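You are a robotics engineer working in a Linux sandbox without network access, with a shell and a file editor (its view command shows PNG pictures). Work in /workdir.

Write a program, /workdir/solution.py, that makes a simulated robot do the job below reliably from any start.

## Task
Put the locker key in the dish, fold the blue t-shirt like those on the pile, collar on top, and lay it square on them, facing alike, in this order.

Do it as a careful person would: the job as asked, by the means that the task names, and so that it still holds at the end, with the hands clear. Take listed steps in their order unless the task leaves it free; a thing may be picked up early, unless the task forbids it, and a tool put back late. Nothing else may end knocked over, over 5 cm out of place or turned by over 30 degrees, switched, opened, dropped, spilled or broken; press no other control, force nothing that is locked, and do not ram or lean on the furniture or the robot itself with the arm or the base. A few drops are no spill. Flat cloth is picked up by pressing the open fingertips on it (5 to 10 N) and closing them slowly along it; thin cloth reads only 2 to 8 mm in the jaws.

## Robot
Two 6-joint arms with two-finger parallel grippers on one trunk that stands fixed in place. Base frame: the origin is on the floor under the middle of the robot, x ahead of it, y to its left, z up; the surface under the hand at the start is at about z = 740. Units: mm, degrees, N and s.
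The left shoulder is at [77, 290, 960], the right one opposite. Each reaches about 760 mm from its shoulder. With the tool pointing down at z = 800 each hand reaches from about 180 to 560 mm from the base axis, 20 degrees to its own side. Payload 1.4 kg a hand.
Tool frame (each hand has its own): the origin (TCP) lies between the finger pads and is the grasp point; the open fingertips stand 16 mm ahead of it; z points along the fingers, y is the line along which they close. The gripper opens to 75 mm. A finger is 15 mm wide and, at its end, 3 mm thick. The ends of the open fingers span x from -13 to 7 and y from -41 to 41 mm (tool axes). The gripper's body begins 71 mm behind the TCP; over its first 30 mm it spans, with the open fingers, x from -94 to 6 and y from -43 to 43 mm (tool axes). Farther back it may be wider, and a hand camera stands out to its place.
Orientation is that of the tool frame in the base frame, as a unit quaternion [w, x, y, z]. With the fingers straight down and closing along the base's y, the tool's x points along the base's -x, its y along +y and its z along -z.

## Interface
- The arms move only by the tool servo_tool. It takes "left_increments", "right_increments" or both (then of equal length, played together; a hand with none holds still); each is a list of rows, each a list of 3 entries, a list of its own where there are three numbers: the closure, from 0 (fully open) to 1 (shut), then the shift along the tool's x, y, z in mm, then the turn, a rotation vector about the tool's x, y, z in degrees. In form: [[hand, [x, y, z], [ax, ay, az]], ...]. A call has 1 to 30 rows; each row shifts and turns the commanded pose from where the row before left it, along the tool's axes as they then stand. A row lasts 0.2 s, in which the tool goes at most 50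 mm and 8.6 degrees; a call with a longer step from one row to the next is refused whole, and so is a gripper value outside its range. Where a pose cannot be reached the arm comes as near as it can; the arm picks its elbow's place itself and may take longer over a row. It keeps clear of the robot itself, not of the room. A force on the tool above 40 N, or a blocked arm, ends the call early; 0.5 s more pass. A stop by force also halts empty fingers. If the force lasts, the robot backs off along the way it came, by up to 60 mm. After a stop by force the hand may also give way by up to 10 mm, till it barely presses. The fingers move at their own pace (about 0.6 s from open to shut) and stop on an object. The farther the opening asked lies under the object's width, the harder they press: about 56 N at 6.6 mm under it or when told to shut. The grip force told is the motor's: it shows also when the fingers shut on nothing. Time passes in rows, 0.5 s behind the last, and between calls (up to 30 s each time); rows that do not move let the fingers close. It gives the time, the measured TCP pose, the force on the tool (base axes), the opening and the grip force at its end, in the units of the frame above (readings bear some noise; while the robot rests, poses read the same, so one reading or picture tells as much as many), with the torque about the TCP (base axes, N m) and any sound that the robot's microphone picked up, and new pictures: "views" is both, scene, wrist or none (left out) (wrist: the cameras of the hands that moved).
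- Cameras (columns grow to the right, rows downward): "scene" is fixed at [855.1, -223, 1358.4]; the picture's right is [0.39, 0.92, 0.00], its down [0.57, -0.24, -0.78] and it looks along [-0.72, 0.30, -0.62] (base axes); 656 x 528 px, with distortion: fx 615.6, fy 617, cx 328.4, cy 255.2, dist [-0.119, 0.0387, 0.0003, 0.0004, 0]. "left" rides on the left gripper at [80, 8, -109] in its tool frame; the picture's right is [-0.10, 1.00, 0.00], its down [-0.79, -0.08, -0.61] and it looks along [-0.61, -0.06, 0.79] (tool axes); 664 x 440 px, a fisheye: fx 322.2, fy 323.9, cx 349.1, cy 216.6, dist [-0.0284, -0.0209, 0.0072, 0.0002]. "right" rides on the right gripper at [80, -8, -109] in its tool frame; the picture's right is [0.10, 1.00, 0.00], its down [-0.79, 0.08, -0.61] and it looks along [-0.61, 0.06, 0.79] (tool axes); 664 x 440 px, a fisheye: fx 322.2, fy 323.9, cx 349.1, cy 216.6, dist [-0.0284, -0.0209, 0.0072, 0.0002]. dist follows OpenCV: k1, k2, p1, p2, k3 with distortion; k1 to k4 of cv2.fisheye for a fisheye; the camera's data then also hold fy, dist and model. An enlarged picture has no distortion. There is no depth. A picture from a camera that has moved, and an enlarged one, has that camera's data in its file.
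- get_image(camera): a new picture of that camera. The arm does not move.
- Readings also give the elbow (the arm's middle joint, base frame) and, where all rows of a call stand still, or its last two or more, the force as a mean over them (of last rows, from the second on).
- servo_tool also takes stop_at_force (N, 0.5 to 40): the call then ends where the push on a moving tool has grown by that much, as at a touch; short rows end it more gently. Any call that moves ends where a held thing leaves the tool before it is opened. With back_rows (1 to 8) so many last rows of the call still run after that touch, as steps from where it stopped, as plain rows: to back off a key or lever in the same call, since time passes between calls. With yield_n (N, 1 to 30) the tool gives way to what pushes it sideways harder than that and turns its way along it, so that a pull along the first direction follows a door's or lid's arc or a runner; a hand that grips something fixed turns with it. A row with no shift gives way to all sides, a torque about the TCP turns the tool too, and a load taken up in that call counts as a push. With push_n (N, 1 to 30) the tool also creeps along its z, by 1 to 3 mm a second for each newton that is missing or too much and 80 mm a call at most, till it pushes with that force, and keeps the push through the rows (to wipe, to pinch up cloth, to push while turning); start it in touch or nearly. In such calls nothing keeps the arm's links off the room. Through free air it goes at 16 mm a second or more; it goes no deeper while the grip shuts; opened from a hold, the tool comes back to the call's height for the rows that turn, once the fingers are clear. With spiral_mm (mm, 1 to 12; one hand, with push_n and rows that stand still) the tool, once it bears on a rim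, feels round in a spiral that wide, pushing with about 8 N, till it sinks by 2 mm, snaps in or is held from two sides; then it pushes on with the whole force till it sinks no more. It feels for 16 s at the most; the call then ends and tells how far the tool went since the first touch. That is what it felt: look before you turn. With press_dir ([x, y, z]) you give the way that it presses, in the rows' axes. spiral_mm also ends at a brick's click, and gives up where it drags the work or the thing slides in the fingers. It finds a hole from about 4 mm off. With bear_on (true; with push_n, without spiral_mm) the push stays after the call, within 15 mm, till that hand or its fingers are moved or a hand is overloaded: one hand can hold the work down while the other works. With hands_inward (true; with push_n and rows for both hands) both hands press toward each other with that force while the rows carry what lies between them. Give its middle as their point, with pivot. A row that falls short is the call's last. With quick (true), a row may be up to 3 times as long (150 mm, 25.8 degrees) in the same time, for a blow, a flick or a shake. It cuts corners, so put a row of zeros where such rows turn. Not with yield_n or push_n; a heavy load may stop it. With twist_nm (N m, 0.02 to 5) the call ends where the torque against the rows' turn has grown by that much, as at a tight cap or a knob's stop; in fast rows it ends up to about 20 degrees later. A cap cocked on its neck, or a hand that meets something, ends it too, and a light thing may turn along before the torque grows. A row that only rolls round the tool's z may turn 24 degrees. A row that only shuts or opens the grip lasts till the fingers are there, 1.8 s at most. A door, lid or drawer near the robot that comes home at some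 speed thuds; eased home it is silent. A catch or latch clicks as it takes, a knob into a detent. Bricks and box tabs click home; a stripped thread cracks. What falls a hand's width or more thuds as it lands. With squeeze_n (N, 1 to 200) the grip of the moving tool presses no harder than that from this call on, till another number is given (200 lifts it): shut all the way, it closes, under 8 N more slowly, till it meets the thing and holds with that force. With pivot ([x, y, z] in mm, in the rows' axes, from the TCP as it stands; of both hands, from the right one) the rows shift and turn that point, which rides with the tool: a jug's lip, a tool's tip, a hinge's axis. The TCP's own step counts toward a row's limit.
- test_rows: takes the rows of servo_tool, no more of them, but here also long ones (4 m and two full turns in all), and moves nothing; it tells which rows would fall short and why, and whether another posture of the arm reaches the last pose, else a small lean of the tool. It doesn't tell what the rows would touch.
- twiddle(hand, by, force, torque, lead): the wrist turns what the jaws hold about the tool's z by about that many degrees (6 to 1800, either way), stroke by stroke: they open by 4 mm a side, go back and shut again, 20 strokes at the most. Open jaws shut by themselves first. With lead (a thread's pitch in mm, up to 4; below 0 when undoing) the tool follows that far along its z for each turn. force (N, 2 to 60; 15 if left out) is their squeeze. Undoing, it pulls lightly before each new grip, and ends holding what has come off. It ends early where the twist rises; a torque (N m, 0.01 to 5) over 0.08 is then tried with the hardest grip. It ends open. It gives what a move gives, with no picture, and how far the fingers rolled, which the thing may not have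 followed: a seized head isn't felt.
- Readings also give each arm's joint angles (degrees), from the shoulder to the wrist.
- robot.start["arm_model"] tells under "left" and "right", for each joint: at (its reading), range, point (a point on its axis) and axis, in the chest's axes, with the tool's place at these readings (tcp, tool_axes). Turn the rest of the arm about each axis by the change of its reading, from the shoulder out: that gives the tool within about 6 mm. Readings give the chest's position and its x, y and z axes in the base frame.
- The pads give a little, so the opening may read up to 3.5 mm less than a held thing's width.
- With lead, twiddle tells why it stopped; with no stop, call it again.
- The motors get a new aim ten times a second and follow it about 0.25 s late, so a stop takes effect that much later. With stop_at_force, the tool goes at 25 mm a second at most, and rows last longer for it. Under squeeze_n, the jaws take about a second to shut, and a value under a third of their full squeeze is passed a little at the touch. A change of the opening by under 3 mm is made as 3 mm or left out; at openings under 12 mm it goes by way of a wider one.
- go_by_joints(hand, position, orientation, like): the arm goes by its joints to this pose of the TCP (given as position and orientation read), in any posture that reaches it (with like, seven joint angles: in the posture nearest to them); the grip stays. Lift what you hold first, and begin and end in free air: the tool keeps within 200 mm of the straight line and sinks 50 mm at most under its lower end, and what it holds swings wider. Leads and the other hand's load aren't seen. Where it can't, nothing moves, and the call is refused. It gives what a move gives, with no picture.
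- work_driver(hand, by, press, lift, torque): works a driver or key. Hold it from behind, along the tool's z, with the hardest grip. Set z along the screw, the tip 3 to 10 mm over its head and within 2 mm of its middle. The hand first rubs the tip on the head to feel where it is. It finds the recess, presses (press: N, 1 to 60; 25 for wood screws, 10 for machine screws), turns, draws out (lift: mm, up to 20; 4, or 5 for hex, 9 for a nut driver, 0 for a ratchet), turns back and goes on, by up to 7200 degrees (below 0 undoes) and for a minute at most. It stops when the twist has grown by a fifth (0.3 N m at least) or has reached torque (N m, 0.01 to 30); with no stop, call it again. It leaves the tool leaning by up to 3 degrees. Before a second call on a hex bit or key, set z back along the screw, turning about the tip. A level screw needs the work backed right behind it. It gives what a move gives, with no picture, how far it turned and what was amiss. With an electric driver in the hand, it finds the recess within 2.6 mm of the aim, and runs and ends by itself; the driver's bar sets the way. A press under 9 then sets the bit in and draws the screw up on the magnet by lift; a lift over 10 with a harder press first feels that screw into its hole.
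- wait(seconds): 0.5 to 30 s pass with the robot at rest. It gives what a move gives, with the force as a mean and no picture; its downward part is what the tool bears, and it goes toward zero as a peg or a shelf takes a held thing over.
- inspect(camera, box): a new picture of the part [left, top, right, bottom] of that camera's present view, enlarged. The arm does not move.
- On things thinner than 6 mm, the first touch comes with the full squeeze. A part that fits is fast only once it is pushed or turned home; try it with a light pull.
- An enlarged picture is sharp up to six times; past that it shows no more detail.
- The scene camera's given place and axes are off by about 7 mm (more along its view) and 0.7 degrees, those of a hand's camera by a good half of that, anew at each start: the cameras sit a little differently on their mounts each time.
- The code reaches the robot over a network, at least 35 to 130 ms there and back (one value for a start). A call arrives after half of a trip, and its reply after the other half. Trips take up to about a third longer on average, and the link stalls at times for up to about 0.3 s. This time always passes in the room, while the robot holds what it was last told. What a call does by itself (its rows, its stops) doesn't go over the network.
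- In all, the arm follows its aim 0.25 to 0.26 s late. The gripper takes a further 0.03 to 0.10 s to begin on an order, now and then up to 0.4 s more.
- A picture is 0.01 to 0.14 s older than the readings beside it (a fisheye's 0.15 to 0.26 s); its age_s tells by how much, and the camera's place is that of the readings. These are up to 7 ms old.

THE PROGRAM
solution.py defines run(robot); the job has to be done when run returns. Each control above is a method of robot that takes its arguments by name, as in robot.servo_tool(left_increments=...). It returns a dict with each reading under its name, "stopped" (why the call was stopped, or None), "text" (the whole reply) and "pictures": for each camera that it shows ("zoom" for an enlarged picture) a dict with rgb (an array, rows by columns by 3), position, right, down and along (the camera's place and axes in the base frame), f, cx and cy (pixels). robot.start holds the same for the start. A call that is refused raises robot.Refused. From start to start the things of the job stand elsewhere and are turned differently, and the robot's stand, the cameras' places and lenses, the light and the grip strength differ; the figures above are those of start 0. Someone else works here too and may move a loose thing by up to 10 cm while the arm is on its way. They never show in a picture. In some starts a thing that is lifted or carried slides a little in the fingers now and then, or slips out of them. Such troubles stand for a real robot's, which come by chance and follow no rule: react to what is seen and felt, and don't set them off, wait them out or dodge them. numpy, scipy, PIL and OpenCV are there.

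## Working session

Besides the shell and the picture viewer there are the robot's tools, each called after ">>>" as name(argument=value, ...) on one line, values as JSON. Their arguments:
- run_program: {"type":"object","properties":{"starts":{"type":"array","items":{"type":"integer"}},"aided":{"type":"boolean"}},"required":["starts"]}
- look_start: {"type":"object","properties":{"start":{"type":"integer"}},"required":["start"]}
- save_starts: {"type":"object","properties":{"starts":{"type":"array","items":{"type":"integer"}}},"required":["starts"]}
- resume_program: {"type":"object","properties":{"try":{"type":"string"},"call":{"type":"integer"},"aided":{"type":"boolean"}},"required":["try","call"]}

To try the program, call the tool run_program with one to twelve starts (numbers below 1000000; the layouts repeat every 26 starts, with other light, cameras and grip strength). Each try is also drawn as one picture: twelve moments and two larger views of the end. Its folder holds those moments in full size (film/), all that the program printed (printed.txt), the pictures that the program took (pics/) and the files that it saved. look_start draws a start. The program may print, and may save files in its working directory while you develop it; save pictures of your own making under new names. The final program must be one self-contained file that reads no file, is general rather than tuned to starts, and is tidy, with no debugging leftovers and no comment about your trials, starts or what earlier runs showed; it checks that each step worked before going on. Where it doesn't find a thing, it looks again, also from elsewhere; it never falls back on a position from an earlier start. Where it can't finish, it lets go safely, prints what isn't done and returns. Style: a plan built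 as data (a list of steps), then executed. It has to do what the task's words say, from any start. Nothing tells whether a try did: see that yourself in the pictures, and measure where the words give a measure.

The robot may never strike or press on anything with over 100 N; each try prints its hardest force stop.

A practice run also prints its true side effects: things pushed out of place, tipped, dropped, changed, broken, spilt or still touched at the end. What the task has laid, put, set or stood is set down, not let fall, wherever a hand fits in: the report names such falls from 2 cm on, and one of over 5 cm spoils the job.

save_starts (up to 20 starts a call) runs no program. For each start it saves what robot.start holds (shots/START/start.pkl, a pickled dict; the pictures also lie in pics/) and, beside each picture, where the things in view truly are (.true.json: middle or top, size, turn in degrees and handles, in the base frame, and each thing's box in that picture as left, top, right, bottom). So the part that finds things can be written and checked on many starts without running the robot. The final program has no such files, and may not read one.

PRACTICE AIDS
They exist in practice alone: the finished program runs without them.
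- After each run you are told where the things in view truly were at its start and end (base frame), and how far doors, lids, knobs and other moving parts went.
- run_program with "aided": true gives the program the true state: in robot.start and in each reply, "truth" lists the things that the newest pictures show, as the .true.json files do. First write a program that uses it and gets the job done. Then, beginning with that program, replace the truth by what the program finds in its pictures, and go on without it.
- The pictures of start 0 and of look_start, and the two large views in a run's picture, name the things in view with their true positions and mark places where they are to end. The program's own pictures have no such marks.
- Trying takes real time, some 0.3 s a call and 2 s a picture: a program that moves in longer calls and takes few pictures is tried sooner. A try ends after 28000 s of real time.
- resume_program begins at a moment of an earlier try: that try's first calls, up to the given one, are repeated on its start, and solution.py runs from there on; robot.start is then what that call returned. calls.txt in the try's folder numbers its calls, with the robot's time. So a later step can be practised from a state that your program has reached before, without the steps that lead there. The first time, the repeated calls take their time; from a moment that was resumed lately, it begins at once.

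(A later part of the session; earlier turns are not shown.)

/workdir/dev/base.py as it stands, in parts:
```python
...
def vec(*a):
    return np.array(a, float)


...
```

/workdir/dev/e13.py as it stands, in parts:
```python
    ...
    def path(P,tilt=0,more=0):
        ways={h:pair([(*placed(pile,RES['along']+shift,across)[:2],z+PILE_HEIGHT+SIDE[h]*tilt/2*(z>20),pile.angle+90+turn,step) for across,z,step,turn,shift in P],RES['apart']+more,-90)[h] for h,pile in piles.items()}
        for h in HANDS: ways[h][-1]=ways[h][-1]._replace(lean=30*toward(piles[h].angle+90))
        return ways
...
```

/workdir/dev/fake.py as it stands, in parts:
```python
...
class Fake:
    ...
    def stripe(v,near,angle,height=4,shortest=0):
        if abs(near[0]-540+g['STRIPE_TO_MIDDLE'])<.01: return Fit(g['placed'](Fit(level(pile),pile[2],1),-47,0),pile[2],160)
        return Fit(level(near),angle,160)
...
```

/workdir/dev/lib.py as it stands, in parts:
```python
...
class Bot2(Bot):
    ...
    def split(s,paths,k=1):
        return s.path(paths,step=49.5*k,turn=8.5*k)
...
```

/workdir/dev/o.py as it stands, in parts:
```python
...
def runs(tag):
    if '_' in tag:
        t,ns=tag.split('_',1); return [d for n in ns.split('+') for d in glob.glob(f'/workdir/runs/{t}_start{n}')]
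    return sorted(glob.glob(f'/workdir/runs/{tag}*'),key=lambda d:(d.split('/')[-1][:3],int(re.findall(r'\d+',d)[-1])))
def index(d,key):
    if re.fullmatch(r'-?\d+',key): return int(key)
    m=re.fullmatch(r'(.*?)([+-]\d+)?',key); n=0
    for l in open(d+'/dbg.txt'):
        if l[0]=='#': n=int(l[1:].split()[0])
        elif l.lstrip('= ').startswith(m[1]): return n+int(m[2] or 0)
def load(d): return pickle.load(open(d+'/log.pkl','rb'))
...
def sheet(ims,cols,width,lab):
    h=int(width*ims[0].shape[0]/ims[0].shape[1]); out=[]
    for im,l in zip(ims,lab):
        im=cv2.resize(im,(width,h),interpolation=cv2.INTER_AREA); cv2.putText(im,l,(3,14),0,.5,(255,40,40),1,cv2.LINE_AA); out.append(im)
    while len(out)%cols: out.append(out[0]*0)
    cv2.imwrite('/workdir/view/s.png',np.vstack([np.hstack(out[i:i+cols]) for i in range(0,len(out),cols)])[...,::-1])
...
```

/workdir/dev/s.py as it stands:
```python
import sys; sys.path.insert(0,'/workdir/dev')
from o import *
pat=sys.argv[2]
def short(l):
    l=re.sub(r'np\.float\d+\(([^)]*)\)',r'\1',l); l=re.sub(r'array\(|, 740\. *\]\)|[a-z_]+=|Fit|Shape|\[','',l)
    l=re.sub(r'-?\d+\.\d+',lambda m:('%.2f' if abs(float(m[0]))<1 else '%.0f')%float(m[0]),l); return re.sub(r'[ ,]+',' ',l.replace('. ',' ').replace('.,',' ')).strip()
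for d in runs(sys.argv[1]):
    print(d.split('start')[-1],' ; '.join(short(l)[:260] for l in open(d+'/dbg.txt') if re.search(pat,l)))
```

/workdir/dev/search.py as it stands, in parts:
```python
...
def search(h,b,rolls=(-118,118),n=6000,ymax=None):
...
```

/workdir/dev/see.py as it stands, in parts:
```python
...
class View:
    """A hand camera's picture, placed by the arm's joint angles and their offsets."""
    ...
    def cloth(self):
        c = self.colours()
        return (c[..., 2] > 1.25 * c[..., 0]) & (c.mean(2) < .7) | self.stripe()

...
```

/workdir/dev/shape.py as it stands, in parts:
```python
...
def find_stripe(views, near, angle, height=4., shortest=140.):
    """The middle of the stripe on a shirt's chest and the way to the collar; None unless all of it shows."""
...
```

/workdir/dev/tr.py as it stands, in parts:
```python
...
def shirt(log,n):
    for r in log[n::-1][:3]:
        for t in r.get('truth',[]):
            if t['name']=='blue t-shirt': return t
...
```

View /workdir/view/s.png

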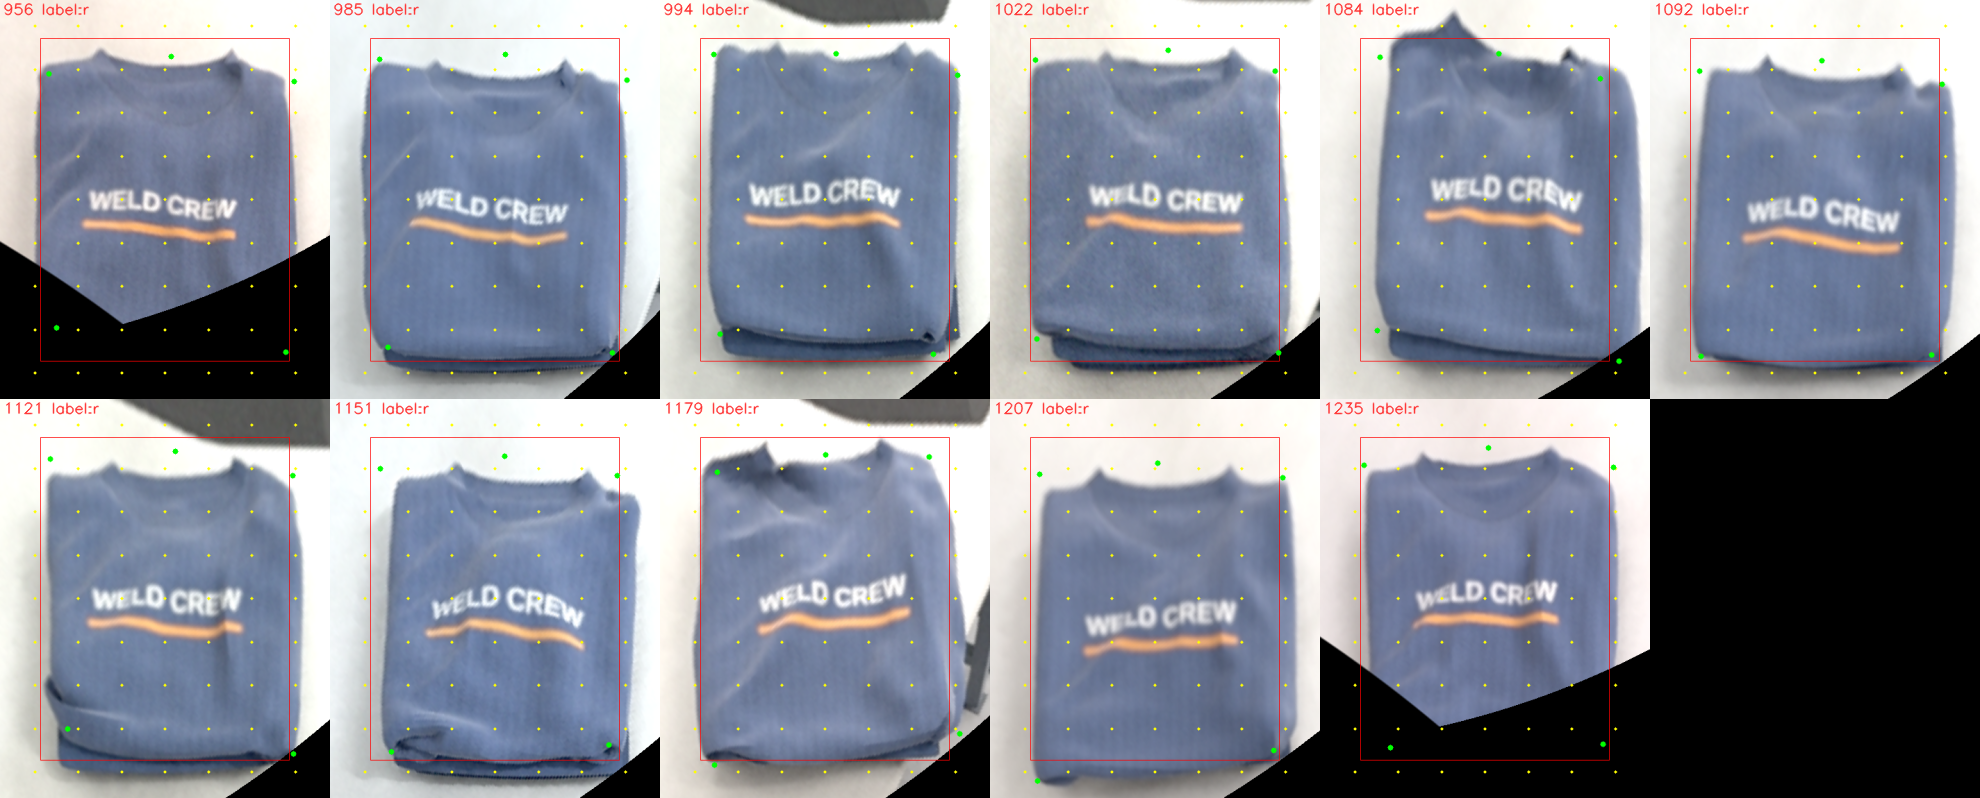

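```bash
cd /workdir && for s in 956 1235; do sed -n '/== check_pile/,$p' runs/035_start$s/dbg.txt | grep -v '^#.*xx' | sed 's/| l [^|]*//; s/np.float64//g; s/array//g' | cut -c1-200 | awk '/== dish_back/{exit} {print}' | grep -v '^creep' | tail -32; echo; done; sed -n '/== spread/,/== dish_back/p' runs/035_start1055/dbg.txt | cut -c1-240
```

```text
#82 t=264.6 (45s)  | r [ 298 -279  772] e[-1  6 -1] F[ 2  3 -2] g0.0  
#83 t=265.8 (41s)  | r [ 293 -299  772] e[-1  7  1] F[1 4 1] g0.0  
#84 t=267.0 (44s)  | r [ 290 -320  773] e[2 6 4] F[1 5 5] g0.0  
#85 t=268.2 (38s)  | r [ 291 -341  772] e[10  5  8] F[0 7 8] g0.0  
#86 t=269.4 (39s)  | r [ 292 -362  771] e[17  3 11] F[ 1  7 12] g0.0  
#87 t=270.6 (37s)  | r [ 292 -382  770] e[25  2 14] F[-1  9 14] g0.0  
#88 t=271.8 (32s)  | r [ 294 -402  769] e[32 -1 17] F[ 0  7 16] g0.0  
#89 t=272.9 (29s)  | r [ 296 -416  768] e[37  1 22] F[-1  0  0] g0.0 stopped in row 3 (right hand): the force on the tool passed its limit at 40 N (the readings are from after the stop); the commanded
STOP the arm stopped: stopped in row 3 (right hand): the force on the tool passed its limit at 40 N (the readings are from after the stop); the commanded pose is now the measured one
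pushed
#90 t=274.7 (10s)  | r [ 276 -397  946] e[ 1  3 -6] F[-1  0 -3] g0.0  ['stops so far: 1, the hardest at 40 N']
#91 t=280.9 (7s) r | r [ 337 -164 1318] e[ 4 -3  3] F[1 0 3] g75.0  ['stops so far: 1, the hardest at 40 N']
resync right [ 4.2 -3.5  2.7]
#92 t=281.8 (1s)  | r [ 333 -161 1316] e[0 0 1] F[ 2 -2  0] g75.0  ['stops so far: 1, the hardest at 40 N']
pile (([ 525.1, -424.8,  740. ]), (-17.801799165457282)) None
#93 t=284.2 (4s) r | r [ 334 -300 1315] e[3 2 1] F[ 0  0 -1] g75.0  ['stops so far: 1, the hardest at 40 N']
pile (([ 525.1, -424.8,  740. ]), (-17.801799165457282)) None
#94 t=287.1 (4s) r | r [ 336  -65 1315] e[1 2 3] F[1 1 1] g75.0  ['stops so far: 1, the hardest at 40 N']
pile (([ 525.1, -424.8,  740. ]), (-17.801799165457282)) None
TROUBLE the pile is not in sight
#95 t=288.0 (1s)  | r [ 336  -65 1315] e[1 2 3] F[0 0 2] g75.0  ['stops so far: 1, the hardest at 40 N']
#96 t=292.6 (5s)  | r [ 292 -428 1244] e[1 0 5] F[ 1 -1  2] g75.0  ['stops so far: 1, the hardest at 40 N']
== pile_back
#97 t=298.0 (6s) r | r [ 334  -96 1316] e[0 0 3] F[2 0 3] g75.0  ['stops so far: 1, the hardest at 40 N']
pile (([ 489.5, -359.4,  740. ]), (-65.08671991785266)) None
#98 t=300.6 (5s) r | r [ 332 -299 1315] e[1 3 1] F[0 0 2] g75.0  ['stops so far: 1, the hardest at 40 N']
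pile (([ 489.5, -359.4,  740. ]), (-65.08671991785266)) None
#99 t=303.5 (4s) r | r [ 335  -65 1314] e[0 1 2] F[ 0 -2 -1] g75.0  ['stops so far: 1, the hardest at 40 N']
pile (([ 489.5, -359.4,  740. ]), (-65.08671991785266)) None
TROUBLE the pile is not in sight
#100 t=304.4 (1s)  | r [ 335  -65 1314] e[0 1 2] F[ 1 -2 -1] g75.0  ['stops so far: 1, the hardest at 40 N']
#101 t=309.0 (5s)  | r [ 290 -428 1244] e[-1  0  4] F[2 2 1] g75.0  ['stops so far: 1, the hardest at 40 N']

#93 t=282.0 (33s)  | r [ 302 -320  769] e[0 4 0] F[0 4 2] g0.0  
#94 t=283.2 (29s)  | r [ 304 -340  768] e[4 4 2] F[1 4 3] g0.0  
#95 t=284.4 (38s)  | r [ 309 -361  768] e[10  3  5] F[0 5 6] g0.0  
#96 t=285.6 (32s)  | r [ 314 -380  767] e[16  2  9] F[1 5 8] g0.0  
#97 t=286.8 (35s)  | r [ 319 -400  766] e[24  0 14] F[-4  8 14] g0.0  
#98 t=288.0 (31s)  | r [ 326 -421  766] e[21 -2 14] F[-5  7 13] g0.0  
#99 t=289.1 (37s)  | r [ 333 -436  765] e[27 -3 18] F[-5  9 17] g0.0  
#100 t=290.2 (31s)  | r [ 336 -444  765] e[21  6 22] F[0 1 0] g0.0 stopped in row 3 (right hand): the force on the tool passed its limit at 40 N (the readings are from after the stop); the commanded p
STOP the arm stopped: stopped in row 3 (right hand): the force on the tool passed its limit at 40 N (the readings are from after the stop); the commanded pose is now the measured one
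pushed
#101 t=292.0 (18s)  | r [ 313 -434  942] e[ 1  1 -7] F[-1  1 -3] g0.0  ['stops so far: 1, the hardest at 40 N']
#102 t=298.2 (11s) r | r [ 336 -169 1318] e[ 3 -2  2] F[ 1 -1  1] g74.9  ['stops so far: 1, the hardest at 40 N']
resync right [ 2.7 -2.1  1.8]
#103 t=299.0 (1s)  | r [ 334 -167 1317] e[0 0 1] F[ 0 -2 -2] g74.9  ['stops so far: 1, the hardest at 40 N']
pile (([ 563.5, -432.8,  740. ]), (-22.012734569483435)) None
#104 t=301.2 (4s) r | r [ 334 -298 1316] e[2 4 0] F[1 2 0] g74.9  ['stops so far: 1, the hardest at 40 N']
pile (([ 563.5, -432.8,  740. ]), (-22.012734569483435)) None
#105 t=304.1 (6s) r | r [ 334  -65 1315] e[-1  0  1] F[ 0 -2 -1] g74.9  ['stops so far: 1, the hardest at 40 N']
pile (([ 563.5, -432.8,  740. ]), (-22.012734569483435)) None
TROUBLE the pile is not in sight
#106 t=304.9 (1s)  | r [ 334  -65 1315] e[-1  0  1] F[ 1 -1 -1] g74.9  ['stops so far: 1, the hardest at 40 N']
#107 t=309.7 (5s)  | r [ 292 -426 1245] e[0 1 4] F[ 1  4 -2] g74.9  ['stops so far: 1, the hardest at 40 N']
== pile_back
#108 t=315.1 (9s) r | r [ 335 -102 1317] e[0 0 3] F[ 1 -1  2] g74.9  ['stops so far: 1, the hardest at 40 N']
pile (([ 490.9, -367.3,  740. ]), (-62.10414166589023)) None
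#109 t=317.8 (4s) r | r [ 335 -300 1317] e[2 1 1] F[0 1 0] g74.9  ['stops so far: 1, the hardest at 40 N']
pile (([ 490.9, -367.3,  740. ]), (-62.10414166589023)) None
#110 t=320.7 (5s) r | r [ 336  -65 1313] e[1 0 0] F[0 0 0] g74.9  ['stops so far: 1, the hardest at 40 N']
pile (([ 490.9, -367.3,  740. ]), (-62.10414166589023)) None
TROUBLE the pile is not in sight
#111 t=321.6 (1s)  | r [ 336  -65 1313] e[1 0 0] F[ 0 -1 -1] g74.9  ['stops so far: 1, the hardest at 40 N']
#112 t=326.1 (5s)  | r [ 292 -427 1246] e[-1  1  6] F[ 1  2 -1] g74.9  ['stops so far: 1, the hardest at 40 N']

== spread
#23 t=56.0 (7s) r | l [ 303  428 1251] e[ 3  2 -3] F[ 1 -2 -2] g74.9 | r [ 236 -134 1140] e[0 0 1] F[1 0 1] g74.9  
corner Fit(at=array([254., 264., 740.]), angle=-84.0, score=0.621322751045227)
#24 t=57.9 (5s) l | l [ 303  427 1254] e[2 1 0] F[-2  1 -4] g74.9 | r [ 236 -134 1140] e[0 0 1] F[1 0 0] g74.9  
corner Fit(at=array([270., 288., 740.]), angle=-87.0, score=0.4621545076370239)
#25 t=61.5 (4s)  | l [ 303  427 1254] e[2 1 0] F[0 1 0] g74.9 | r [279 260 830] e[2 1 5] F[ -3 -12   0] g45.0  
#26 t=64.7 (80s)  | l [ 303  427 1254] e[2 1 0] F[-1  1  0] g74.9 | r [280 265 769] e[11 23 44] F[0 0 7] g4.4  
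gaps [4.4]
#27 t=67.8 (118s)  | l [ 303  427 1254] e[2 1 0] F[ 0  1 -1] g74.9 | r [ 288 -115  807] e[ 0  0 -2] F[3 4 0] g2.6  
#28 t=69.6 (61s) l | l [ 303  426 1256] e[2 1 2] F[ 0  0 -3] g74.9 | r [ 288 -115  807] e[ 0  0 -2] F[2 3 0] g2.6  
corner Fit(at=array([384., 308., 740.]), angle=-35.0, score=0.49463093280792236)
#29 t=73.1 (99s) l | l [451 264 957] e[0 1 2] F[-5  0 -2] g74.9 | r [ 288 -115  807] e[-1  0 -2] F[2 3 0] g2.6  
corner Fit(at=array([384., 268., 740.]), angle=-41.0, score=0.3959400951862335)
#30 t=74.5 (45s)  | l [393 274 823] e[2 0 1] F[3 0 0] g45.0 | r [ 288 -115  807] e[-1  0 -2] F[ 1  3 -1] g2.6  
#31 t=77.7 (111s)  | l [388 272 756] e[ 4 -2  9] F[-2  1  5] g0.0 | r [ 288 -115  807] e[-1  0 -2] F[ 1  1 -1] g2.6  
gaps [0.0]
#32 t=79.0 (54s)  | l [387 274 781] e[-5  1 -6] F[ 2  0 -2] g45.2 | r [ 288 -115  807] e[-1  0 -2] F[2 2 0] g2.6  
#33 t=82.2 (100s)  | l [387 270 756] e[ 5 -3 11] F[ 1 -2  7] g0.0 | r [ 288 -116  807] e[-1  0 -2] F[ 2  2 -2] g2.6  
gaps [0.0]
#34 t=83.5 (37s)  | l [387 273 780] e[-5 -1 -7] F[-2  0 -2] g45.2 | r [ 287 -116  807] e[-1  0 -2] F[0 2 0] g2.6  
#35 t=86.7 (81s)  | l [387 269 756] e[ 7 -4 13] F[2 0 8] g1.3 | r [ 287 -116  807] e[-1  0 -2] F[2 2 0] g2.6  
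gaps [1.3]
#36 t=88.0 (29s)  | l [404 304 835] e[ -8 -17 -45] F[ 2  0 -2] g0.5 | r [ 335 -104  870] e[-26  -7 -38] F[-1  0 -1] g2.6 stopped in row 4 (left hand): the held thing left the tool; the commanded pose is now the measured one ['stopped in row
TROUBLE the arm stopped: stopped in row 4 (left hand): the held thing left the tool; the commanded pose is now the measured one
#37 t=89.3 (32s)  | l [404 303 834] e[ 0 -1  0] F[0 0 0] g0.5 | r [ 336 -101  814] e[1 3 5] F[1 1 2] g2.6  
#38 t=92.7 (42s)  | l [404 303 835] e[ 0 -1  0] F[-1 -1  0] g0.5 | r [ 335 -106  933] e[ 0 -2 -5] F[ 0  0 -2] g33.8  
#39 t=94.3 (2s)  | l [403 303 958] e[-1 -1 -7] F[-2  1 -3] g0.5 | r [ 336 -106  933] e[ 0 -2 -5] F[ 2 -1 -2] g33.8  
#40 t=96.4 (1s)  | l [ 302  427 1252] e[ 2  2 -2] F[ 0 -2 -5] g74.9 | r [ 336 -106  934] e[ 0 -2 -5] F[ 0 -1 -2] g33.8  
#41 t=99.0 (2s)  | l [ 302  427 1252] e[ 2  2 -2] F[ 0 -1 -2] g74.9 | r [ 308 -429 1259] e[ 1 -1 -2] F[ 0  2 -4] g74.6  
== spread
#42 t=103.9 (7s) r | l [ 302  428 1252] e[ 1  2 -2] F[ 0  0 -3] g74.9 | r [ 238 -132 1142] e[3 2 3] F[0 0 3] g74.6  
resync left [ 1.1  1.9 -1.6]
#43 t=104.7 (1s)  | l [ 302  428 1253] e[ 1  2 -1] F[ 0 -1 -2] g74.9 | r [ 238 -132 1142] e[3 2 3] F[ 0 -1  0] g74.6  
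resync right [3.4 1.6 3.2]
#44 t=105.5 (1s)  | l [ 302  428 1253] e[ 1  2 -1] F[ 1 -1 -2] g74.9 | r [ 237 -132 1142] e[2 1 3] F[0 0 2] g74.6  
corner Fit(at=array([354., 258., 740.]), angle=-111.0, score=0.5475165843963623)
#45 t=107.3 (3s) l | l [ 302  427 1255] e[2 1 1] F[0 0 0] g74.9 | r [ 238 -132 1141] e[2 1 3] F[2 0 1] g74.6  
corner Fit(at=array([348., 288., 740.]), angle=-111.0, score=0.5395467281341553)
#46 t=110.7 (3s)  | l [ 302  427 1255] e[1 1 1] F[0 0 0] g74.9 | r [368 238 829] e[ 1 -4  4] F[0 0 0] g44.7  
#47 t=113.9 (60s)  | l [ 302  427 1255] e[2 1 1] F[0 0 0] g74.9 | r [372 249 769] e[16 24 47] F[2 1 9] g3.9  
gaps [3.9]
#48 t=117.2 (107s)  | l [ 302  427 1255] e[2 1 1] F[0 0 1] g74.9 | r [ 378 -130  806] e[-2  4 -3] F[ 2  3 -1] g3.9  
#49 t=119.0 (65s) l | l [ 302  427 1255] e[1 1 1] F[-1  0 -4] g74.9 | r [ 378 -130  805] e[-2  4 -4] F[ 3  4 -1] g3.9  
corner Fit(at=array([612., 322., 740.]), angle=-32.0, score=-3.701495332464333e-09)
#50 t=122.5 (99s) l | l [513 252 956] e[0 2 3] F[-4  1 -2] g74.9 | r [ 378 -130  805] e[-2  4 -4] F[ 2  2 -1] g3.9  
corner Fit(at=array([610., 186., 740.]), angle=-11.0, score=0.10487224906682968)
TROUBLE a corner of the hem is not in sight
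#51 t=123.5 (20s)  | l [514 252 956] e[0 2 3] F[-5  1 -2] g74.9 | r [ 378 -131  805] e[-2  3 -4] F[ 2  2 -1] g3.9  
#52 t=126.9 (65s)  | l [514 252 956] e[0 2 3] F[-5  1 -2] g74.9 | r [ 380 -135  932] e[-1 -1 -7] F[-1 -1 -3] g33.8  
#53 t=129.2 (3s)  | l [ 303  428 1253] e[ 2  2 -1] F[ 1 -2 -5] g74.9 | r [ 380 -135  932] e[ 0 -1 -7] F[ 0 -1 -1] g33.8  
#54 t=131.8 (3s)  | l [ 303  428 1253] e[ 2  2 -1] F[ 1 -1 -3] g74.9 | r [ 308 -428 1260] e[1 0 0] F[ 1  3 -5] g74.9  
== pile_back
== dish_back
```

View /workdir/runs/035_start1055/film.png

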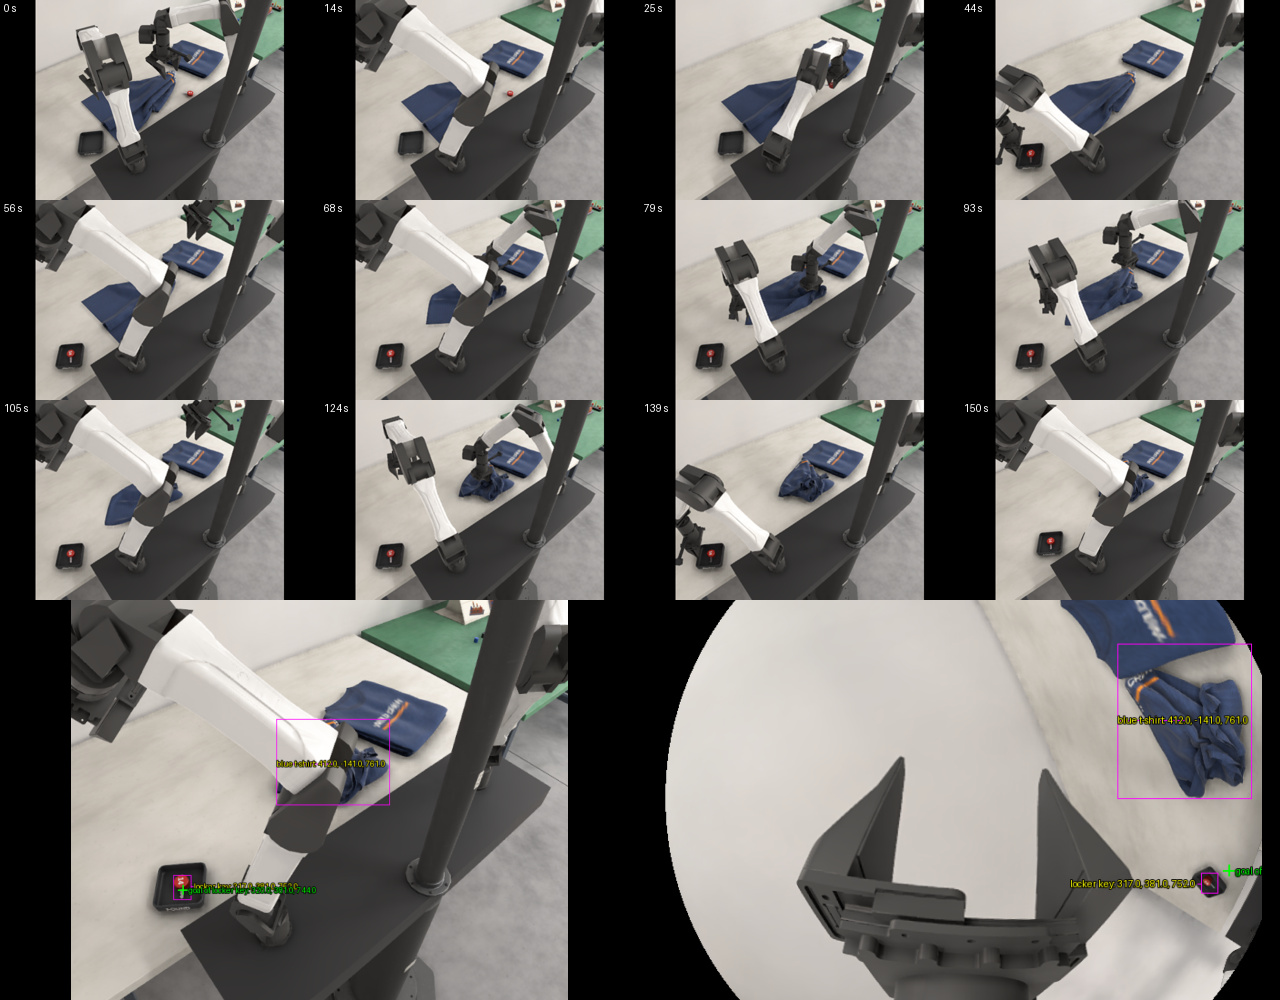

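```bash
cd /workdir && cat > dev/mk.py <<'E'
import sys; sys.path.insert(0,'/workdir/dev')
from tr import *
# mk.py cols width tag:n:cam ... : picture and its masks
ims=[];lab=[]
for spec in sys.argv[3:]:
    tag,n,c=spec.split(':'); d=runs(tag)[0]; log=load(d); h={'l':'left','r':'right'}[c]; w=View(log[index(d,n)],h,log[-1]['offsets'][h])
    m=w.rgb.copy(); m[w.cloth()]=(0,255,0); m[w.stripe()]=(255,0,255); m[w.free==0]//=2
    ims+=[w.rgb,m]; lab+=[spec,'']
sheet(ims,int(sys.argv[1]),int(sys.argv[2]),lab)
E
python3 dev/mk.py 4 480 035_1055:23:r 035_1055:24:l 035_1055:28:l 035_1055:29:l 035_956:91:r 035_1235:102:r
```

```text
(no output)
```

View /workdir/view/s.png

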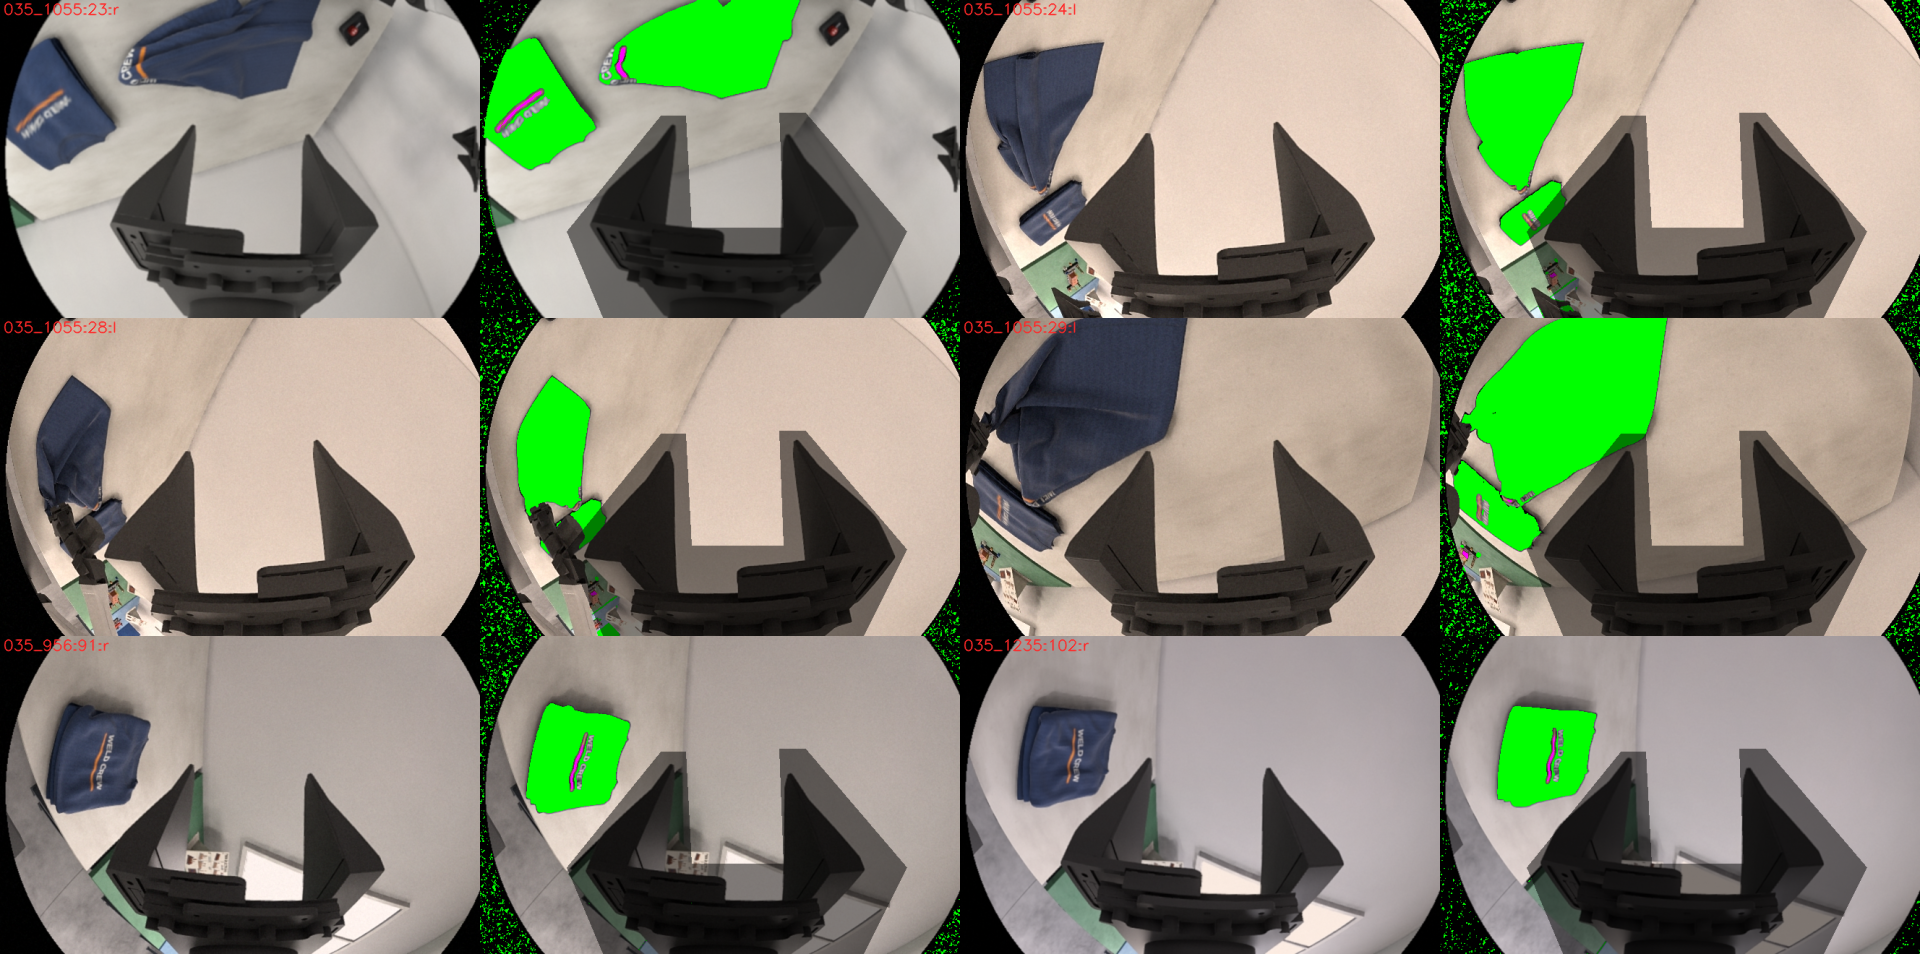

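```bash
cd /workdir && python3 dev/s.py 035 '^(survey|corner)'; python3 dev/o.py 035_1055 4 480 "(150,800,-300,550)" 23:r 24:l 28:l 29:l; python3 - <<'E'
import sys; sys.path.insert(0,'/workdir/dev')
from tr import *
d=runs('035_1055')[0]; log=load(d)
for n in (23,24,28,29): print(n,shirt(log,n)['own_corners'])
for tag,n in (('035_956',91),('035_956',93),('035_1235',102),('035_1235',104)):
    log=load(runs(tag)[0]); w=View(log[n],'right',log[-1]['offsets']['right'])
    print(find_stripe([w],vec(500,-420,740),-20,69,50),shirt(log,n)['centre'])
E
```

```text
956 survey 298 {'left': -0.10 0.10 0 -2 -1 -0.20]) 'right': 0.10 -0.20 -0.10 -3 -1 -1])} ; corner (344 266 -87 0.87) ; corner (518 288 -38 0.83)
985 survey 278 {'left': -0.10 0.20 0 2 2 0.20]) 'right': 0.20 -0.20 -0.20 -0.40 -2 -2 ])} ; corner (324 184 -87 0.89) ; corner (548 206 -41 0.87)
994 survey 282 {'left': -0.10 0.30 0.10 2 -0.40 3]) 'right': 0.20 -0.40 -0.30 0.10 0.10 3])} ; corner (326 266 -84 0.86) ; corner (506 298 -41 0.82)
1022 survey 282 {'left': -0.10 0.20 0.10 1 -0.40 -2 ]) 'right': 0.10 -0.30 -0.30 -0.60 0.40 -0.20])} ; corner (324 278 -84 0.84) ; corner (540 308 -41 0.82)
1055 survey 158 {'left': 0.10 0.10 0 0.50 2 1]) 'right': 0.30 -0.10 -0.10 4 2 -4])} ; corner (254 264 -84 0.62) ; corner (270 288 -87 0.46) ; corner (384 308 -35 0.49) ; corner (384 268 -41 0.40) ; corner (354 258 -111 0.55) ; corner (348 288 -111 0.54) ; corner (612 322 -32 -4e-09) ; corner (610 186 -11 0.10)
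1084 survey 224 {'left': 0 -0.10 -0 3 1 2]) 'right': 0.10 0.10 0.10 4 1 -1])} ; corner (274 284 -87 0.87) ; corner (464 276 -41 0.87)
1092 survey 238 {'left': -0.10 -0.10 -0.10 0.20 -0.80 1]) 'right': -0.30 -0 0.10 2 -0.70 4])} ; corner (284 178 -87 0.89) ; corner (480 186 -38 0.85)
1121 survey 238 {'left': -0 -0.10 -0.10 1 -0.10 2 ]) 'right': -0 -0.10 -0.10 -1 -2 -1])} ; corner (276 268 -84 0.86) ; corner (446 284 -38 0.84)
1151 survey 230 {'left': 0.20 -0.30 -0.20 2 -1 -1]) 'right': -0.20 0.10 0.10 4 0.60 -0.80])} ; corner (282 280 -87 0.85) ; corner (470 286 -41 0.68) ; corner (468 290 -41 0.69)
1179 survey 338 {'left': -0.10 0.10 -0 -2 1 -0.80]) 'right': 0 -0.20 -0.10 -2 -0.70 0.60])} ; corner (382 264 -87 0.85) ; corner (554 302 -38 0.79)
1207 survey 228 {'left': 0.10 -0.10 -0.10 1 -1 2]) 'right': 0 -0.20 -0.10 3 -0.50 0.50])} ; corner (276 222 -87 0.86) ; corner (464 238 -38 0.82)
1235 survey 238 {'left': -0.20 0.20 0.10 1 -0.20 5]) 'right': 0.20 -0.20 -0.10 -2 -0.60 -2])} ; corner (286 208 -87 0.86) ; corner (462 246 -35 0.76)
23 [[598.0, 304.0, 742.0], [237.0, 276.0, 742.0], [322.0, 12.0, 741.0], [511.0, 31.0, 741.0]]
24 [[598.0, 304.0, 742.0], [237.0, 276.0, 742.0], [322.0, 12.0, 741.0], [511.0, 31.0, 741.0]]
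28 [[377.0, 271.0, 742.0], [269.0, -117.0, 787.0], [320.0, -78.0, 750.0], [488.0, 27.0, 741.0]]
29 [[377.0, 271.0, 742.0], [269.0, -117.0, 787.0], [320.0, -79.0, 750.0], [488.0, 27.0, 741.0]]
Fit(at=array([ 479.8, -412.2,  740. ]), angle=np.float64(-36.85937652297463), score=np.float64(125.46510846827857)) [504.0, -416.0, 792.0]
Fit(at=array([ 479.5, -406.4,  740. ]), angle=np.float64(-36.80341342682017), score=np.float64(134.6919891791472)) [504.0, -416.0, 792.0]
Fit(at=array([ 539.1, -428.5,  740. ]), angle=np.float64(-24.403138822811712), score=np.float64(133.21266462070318)) [554.0, -431.0, 793.0]
Fit(at=array([ 531.8, -420.4,  740. ]), angle=np.float64(-24.81065145446115), score=np.float64(136.94155241822665)) [554.0, -431.0, 793.0]
```

View /workdir/view/s.png

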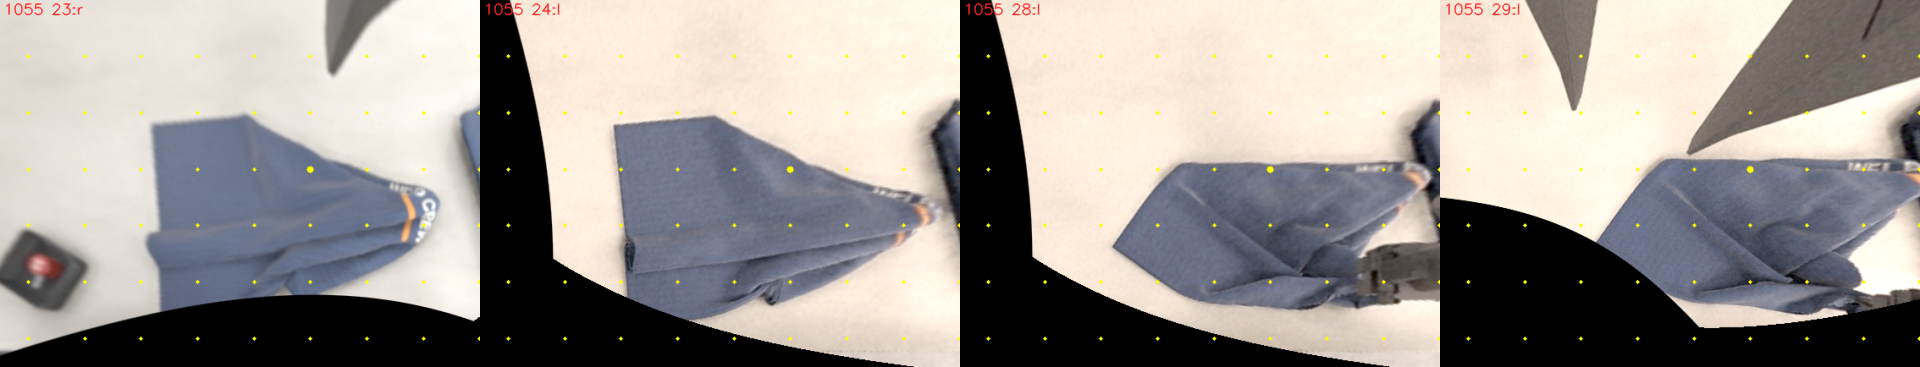

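```bash
cd /workdir && for s in 956 985 1022 1235; do echo == $s; sed -n '/== pile_back/,/== dish_back/p' runs/035_start$s/dbg.txt | python3 -c "
import sys,re
out=[]
for l in sys.stdin:
    if l.startswith('push '): out=[l.strip()]
    elif l[0]=='#':
        m=re.search(r'\| r \[(.*?)\] e\[(.*?)\] F\[(.*?)\]',l); out.append(l.split()[0]+' '+' | '.join(','.join(x.split()) for x in m.groups()))
    elif l.startswith('creep'): out[-1]+=' lead'+','.join(l.split('] [')[1].strip()[:-1].split())
    elif l.startswith('STOP'): print('\n'.join(out[:1]+out[1::2])); 
"; done; python3 dev/s.py 035_956+985+1022+1235 '^(at |label)'
```

```text
== 956
push [-176. -101.  -20.   77.] 1.7280466536305987 41.212530270886596 [  1.7 -19.9   0. ]
#77 314,-202,792 | 3,-1,5 | -1,-1,1
#79 312,-222,769 | -3,0,-2 | 2,1,-2 lead-0.1,0.3,-0.3,-0.1,0.6,-0.1
#81 306,-256,770 | -1,5,-2 | 2,3,-1 lead-0.1,-0.6,0.6,-0.7,0.8,-0.1
#83 293,-299,772 | -1,7,1 | 1,4,1 lead-0.6,-0.1,0.3,-0.3,1.2,-0.7
#85 291,-341,772 | 10,5,8 | 0,7,8 lead-0.8,1.1,0.6,-1.1,0.1,-0.7
#87 292,-382,770 | 25,2,14 | -1,9,14 lead-1.1,2.,1.1,0.,-1.3,-0.1
#89 296,-416,768 | 37,1,22 | -1,0,0
== 985
push [-176. -101.  -20.   77.] 1.7909244197350351 41.24003673986695 [  0.7 -20.    0. ]
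#85 333,-199,788 | 2,1,4 | -1,0,2
#87 330,-220,764 | -4,0,-5 | 1,2,-1 lead0.1,-0.,-0.3,0.,0.3,-0.2
#89 324,-256,769 | -1,3,-4 | 1,3,-1 lead-0.,-1.2,0.3,-0.2,0.3,-0.1
#91 308,-300,770 | -1,4,-2 | 2,4,1 lead-0.1,-0.4,0.2,-0.,1.4,-0.2
#93 302,-342,771 | 7,3,4 | 1,4,3 lead-0.5,-0.1,0.8,-0.5,0.2,-0.2
#95 301,-385,771 | 17,0,10 | 0,7,8 lead-0.9,0.9,1.,-0.1,-0.9,0.
#97 303,-415,771 | 26,7,19 | 0,0,0
== 1022
push [-176. -101.  -20.   77.] 1.6819304948716596 42.01845430116142 [  2.8 -19.8   0. ]
#79 316,-192,784 | 3,1,3 | 0,1,1
#81 315,-214,764 | -2,0,-3 | 3,4,-2 lead-0.3,-0.4,-0.,0.1,0.1,-0.3
#83 315,-246,766 | 3,7,-3 | 2,4,-1 lead0.1,-0.8,0.3,0.1,0.7,0.3
#85 304,-292,767 | 9,8,0 | 2,3,3 lead-0.5,-0.2,0.7,0.8,0.8,-0.1
#87 301,-336,767 | 16,5,5 | 1,5,6 lead-1.,0.2,1.2,0.7,-0.5,-0.1
#89 304,-379,766 | 23,0,10 | 1,9,12 lead-1.4,0.6,1.4,1.5,-1.6,-0.2
#91 309,-404,766 | 26,8,19 | 1,-1,0
push [-128.  136. -110.   35.] 4.167295121601135 66.78009012615364 [-10.3  -9.5   0. ]
#95 509,-182,786 | 1,1,6 | 0,1,2
#97 492,-197,766 | 1,1,3 | -6,-2,0 lead-0.1,0.6,-0.5,1.,-0.3,-0.3
== 1235
push [-176. -101.    0.  100.] 2.247282640603574 46.36877813017761 [  9.4 -17.7   0. ]
#87 291,-222,788 | 3,0,4 | 1,0,1
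#89 298,-240,768 | -1,0,-2 | 1,1,0 lead-0.4,-0.1,-0.4,0.4,0.2,-0.1
#91 300,-275,768 | -3,2,-3 | 2,3,-1 lead-0.1,-0.9,0.2,0.,-0.,-0.2
#93 302,-320,769 | 0,4,0 | 0,4,2 lead-0.8,-0.7,0.6,-0.9,0.6,-0.9
#95 309,-361,768 | 10,3,5 | 0,5,6 lead-0.9,0.2,0.6,-0.3,-0.2,-0.8
#97 319,-400,766 | 24,0,14 | -4,8,14 lead-1.,1.9,0.9,0.9,-0.8,-0.
#99 333,-436,765 | 27,-3,18 | -5,9,17 lead-1.1,2.2,0.5,3.7,-1.,0.2
956 at ( 554 -351 740 ]) -21) ( 502 -350 740.]) -62) ; at ( 509 -444 740 ]) -53) ( 502 -350 740.]) -62) ; at ( 489 -359 740 ]) -65) ( 502 -350 740.]) -62) ; label (40 13 0 ]) 7 1)
985 at ( 402 -394 740 ]) -35) ( 502 -350 740.]) -62) ; at ( 461 -373 740 ]) -66) ( 502 -350 740.]) -62) ; at ( 494 -368 740 ]) -68) ( 502 -350 740.]) -62) ; label (36 8 0 ]) 9 1) ; at ( 531 -420 740 ]) -34) ( 548 -529 740 ]) 8) ; at ( 529 -509 740 ]) -3) ( 548 -529 740 ]) 8) ; at ( 530 -514 740 ]) -3) ( 548 -529 740 ]) 8)
1022 at ( 501 -343 740 ]) -29) ( 502 -350 740.]) -62) ; at ( 554 -347 740 ]) -45) ( 502 -350 740.]) -62) ; at ( 499 -380 740 ]) -62) ( 502 -350 740.]) -62) ; at ( 496 -347 740 ]) -62) ( 502 -350 740.]) -62) ; label (35 13 0 ]) 6 1) ; at ( 530 -393 740 ]) -27) ( 527 -424 740 ]) 3) ; at ( 530 -392 740 ]) -27) ( 527 -424 740 ]) 3) ; at ( 514 -419 740 ]) -11) ( 527 -424 740 ]) 3)
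1235 at ( 537 -380 740 ]) -32) ( 502 -350 740.]) -62) ; at ( 464 -388 740 ]) -44) ( 502 -350 740.]) -62) ; at ( 492 -368 740 ]) -62) ( 502 -350 740.]) -62) ; label (32 16 0 ]) 1 1)
```

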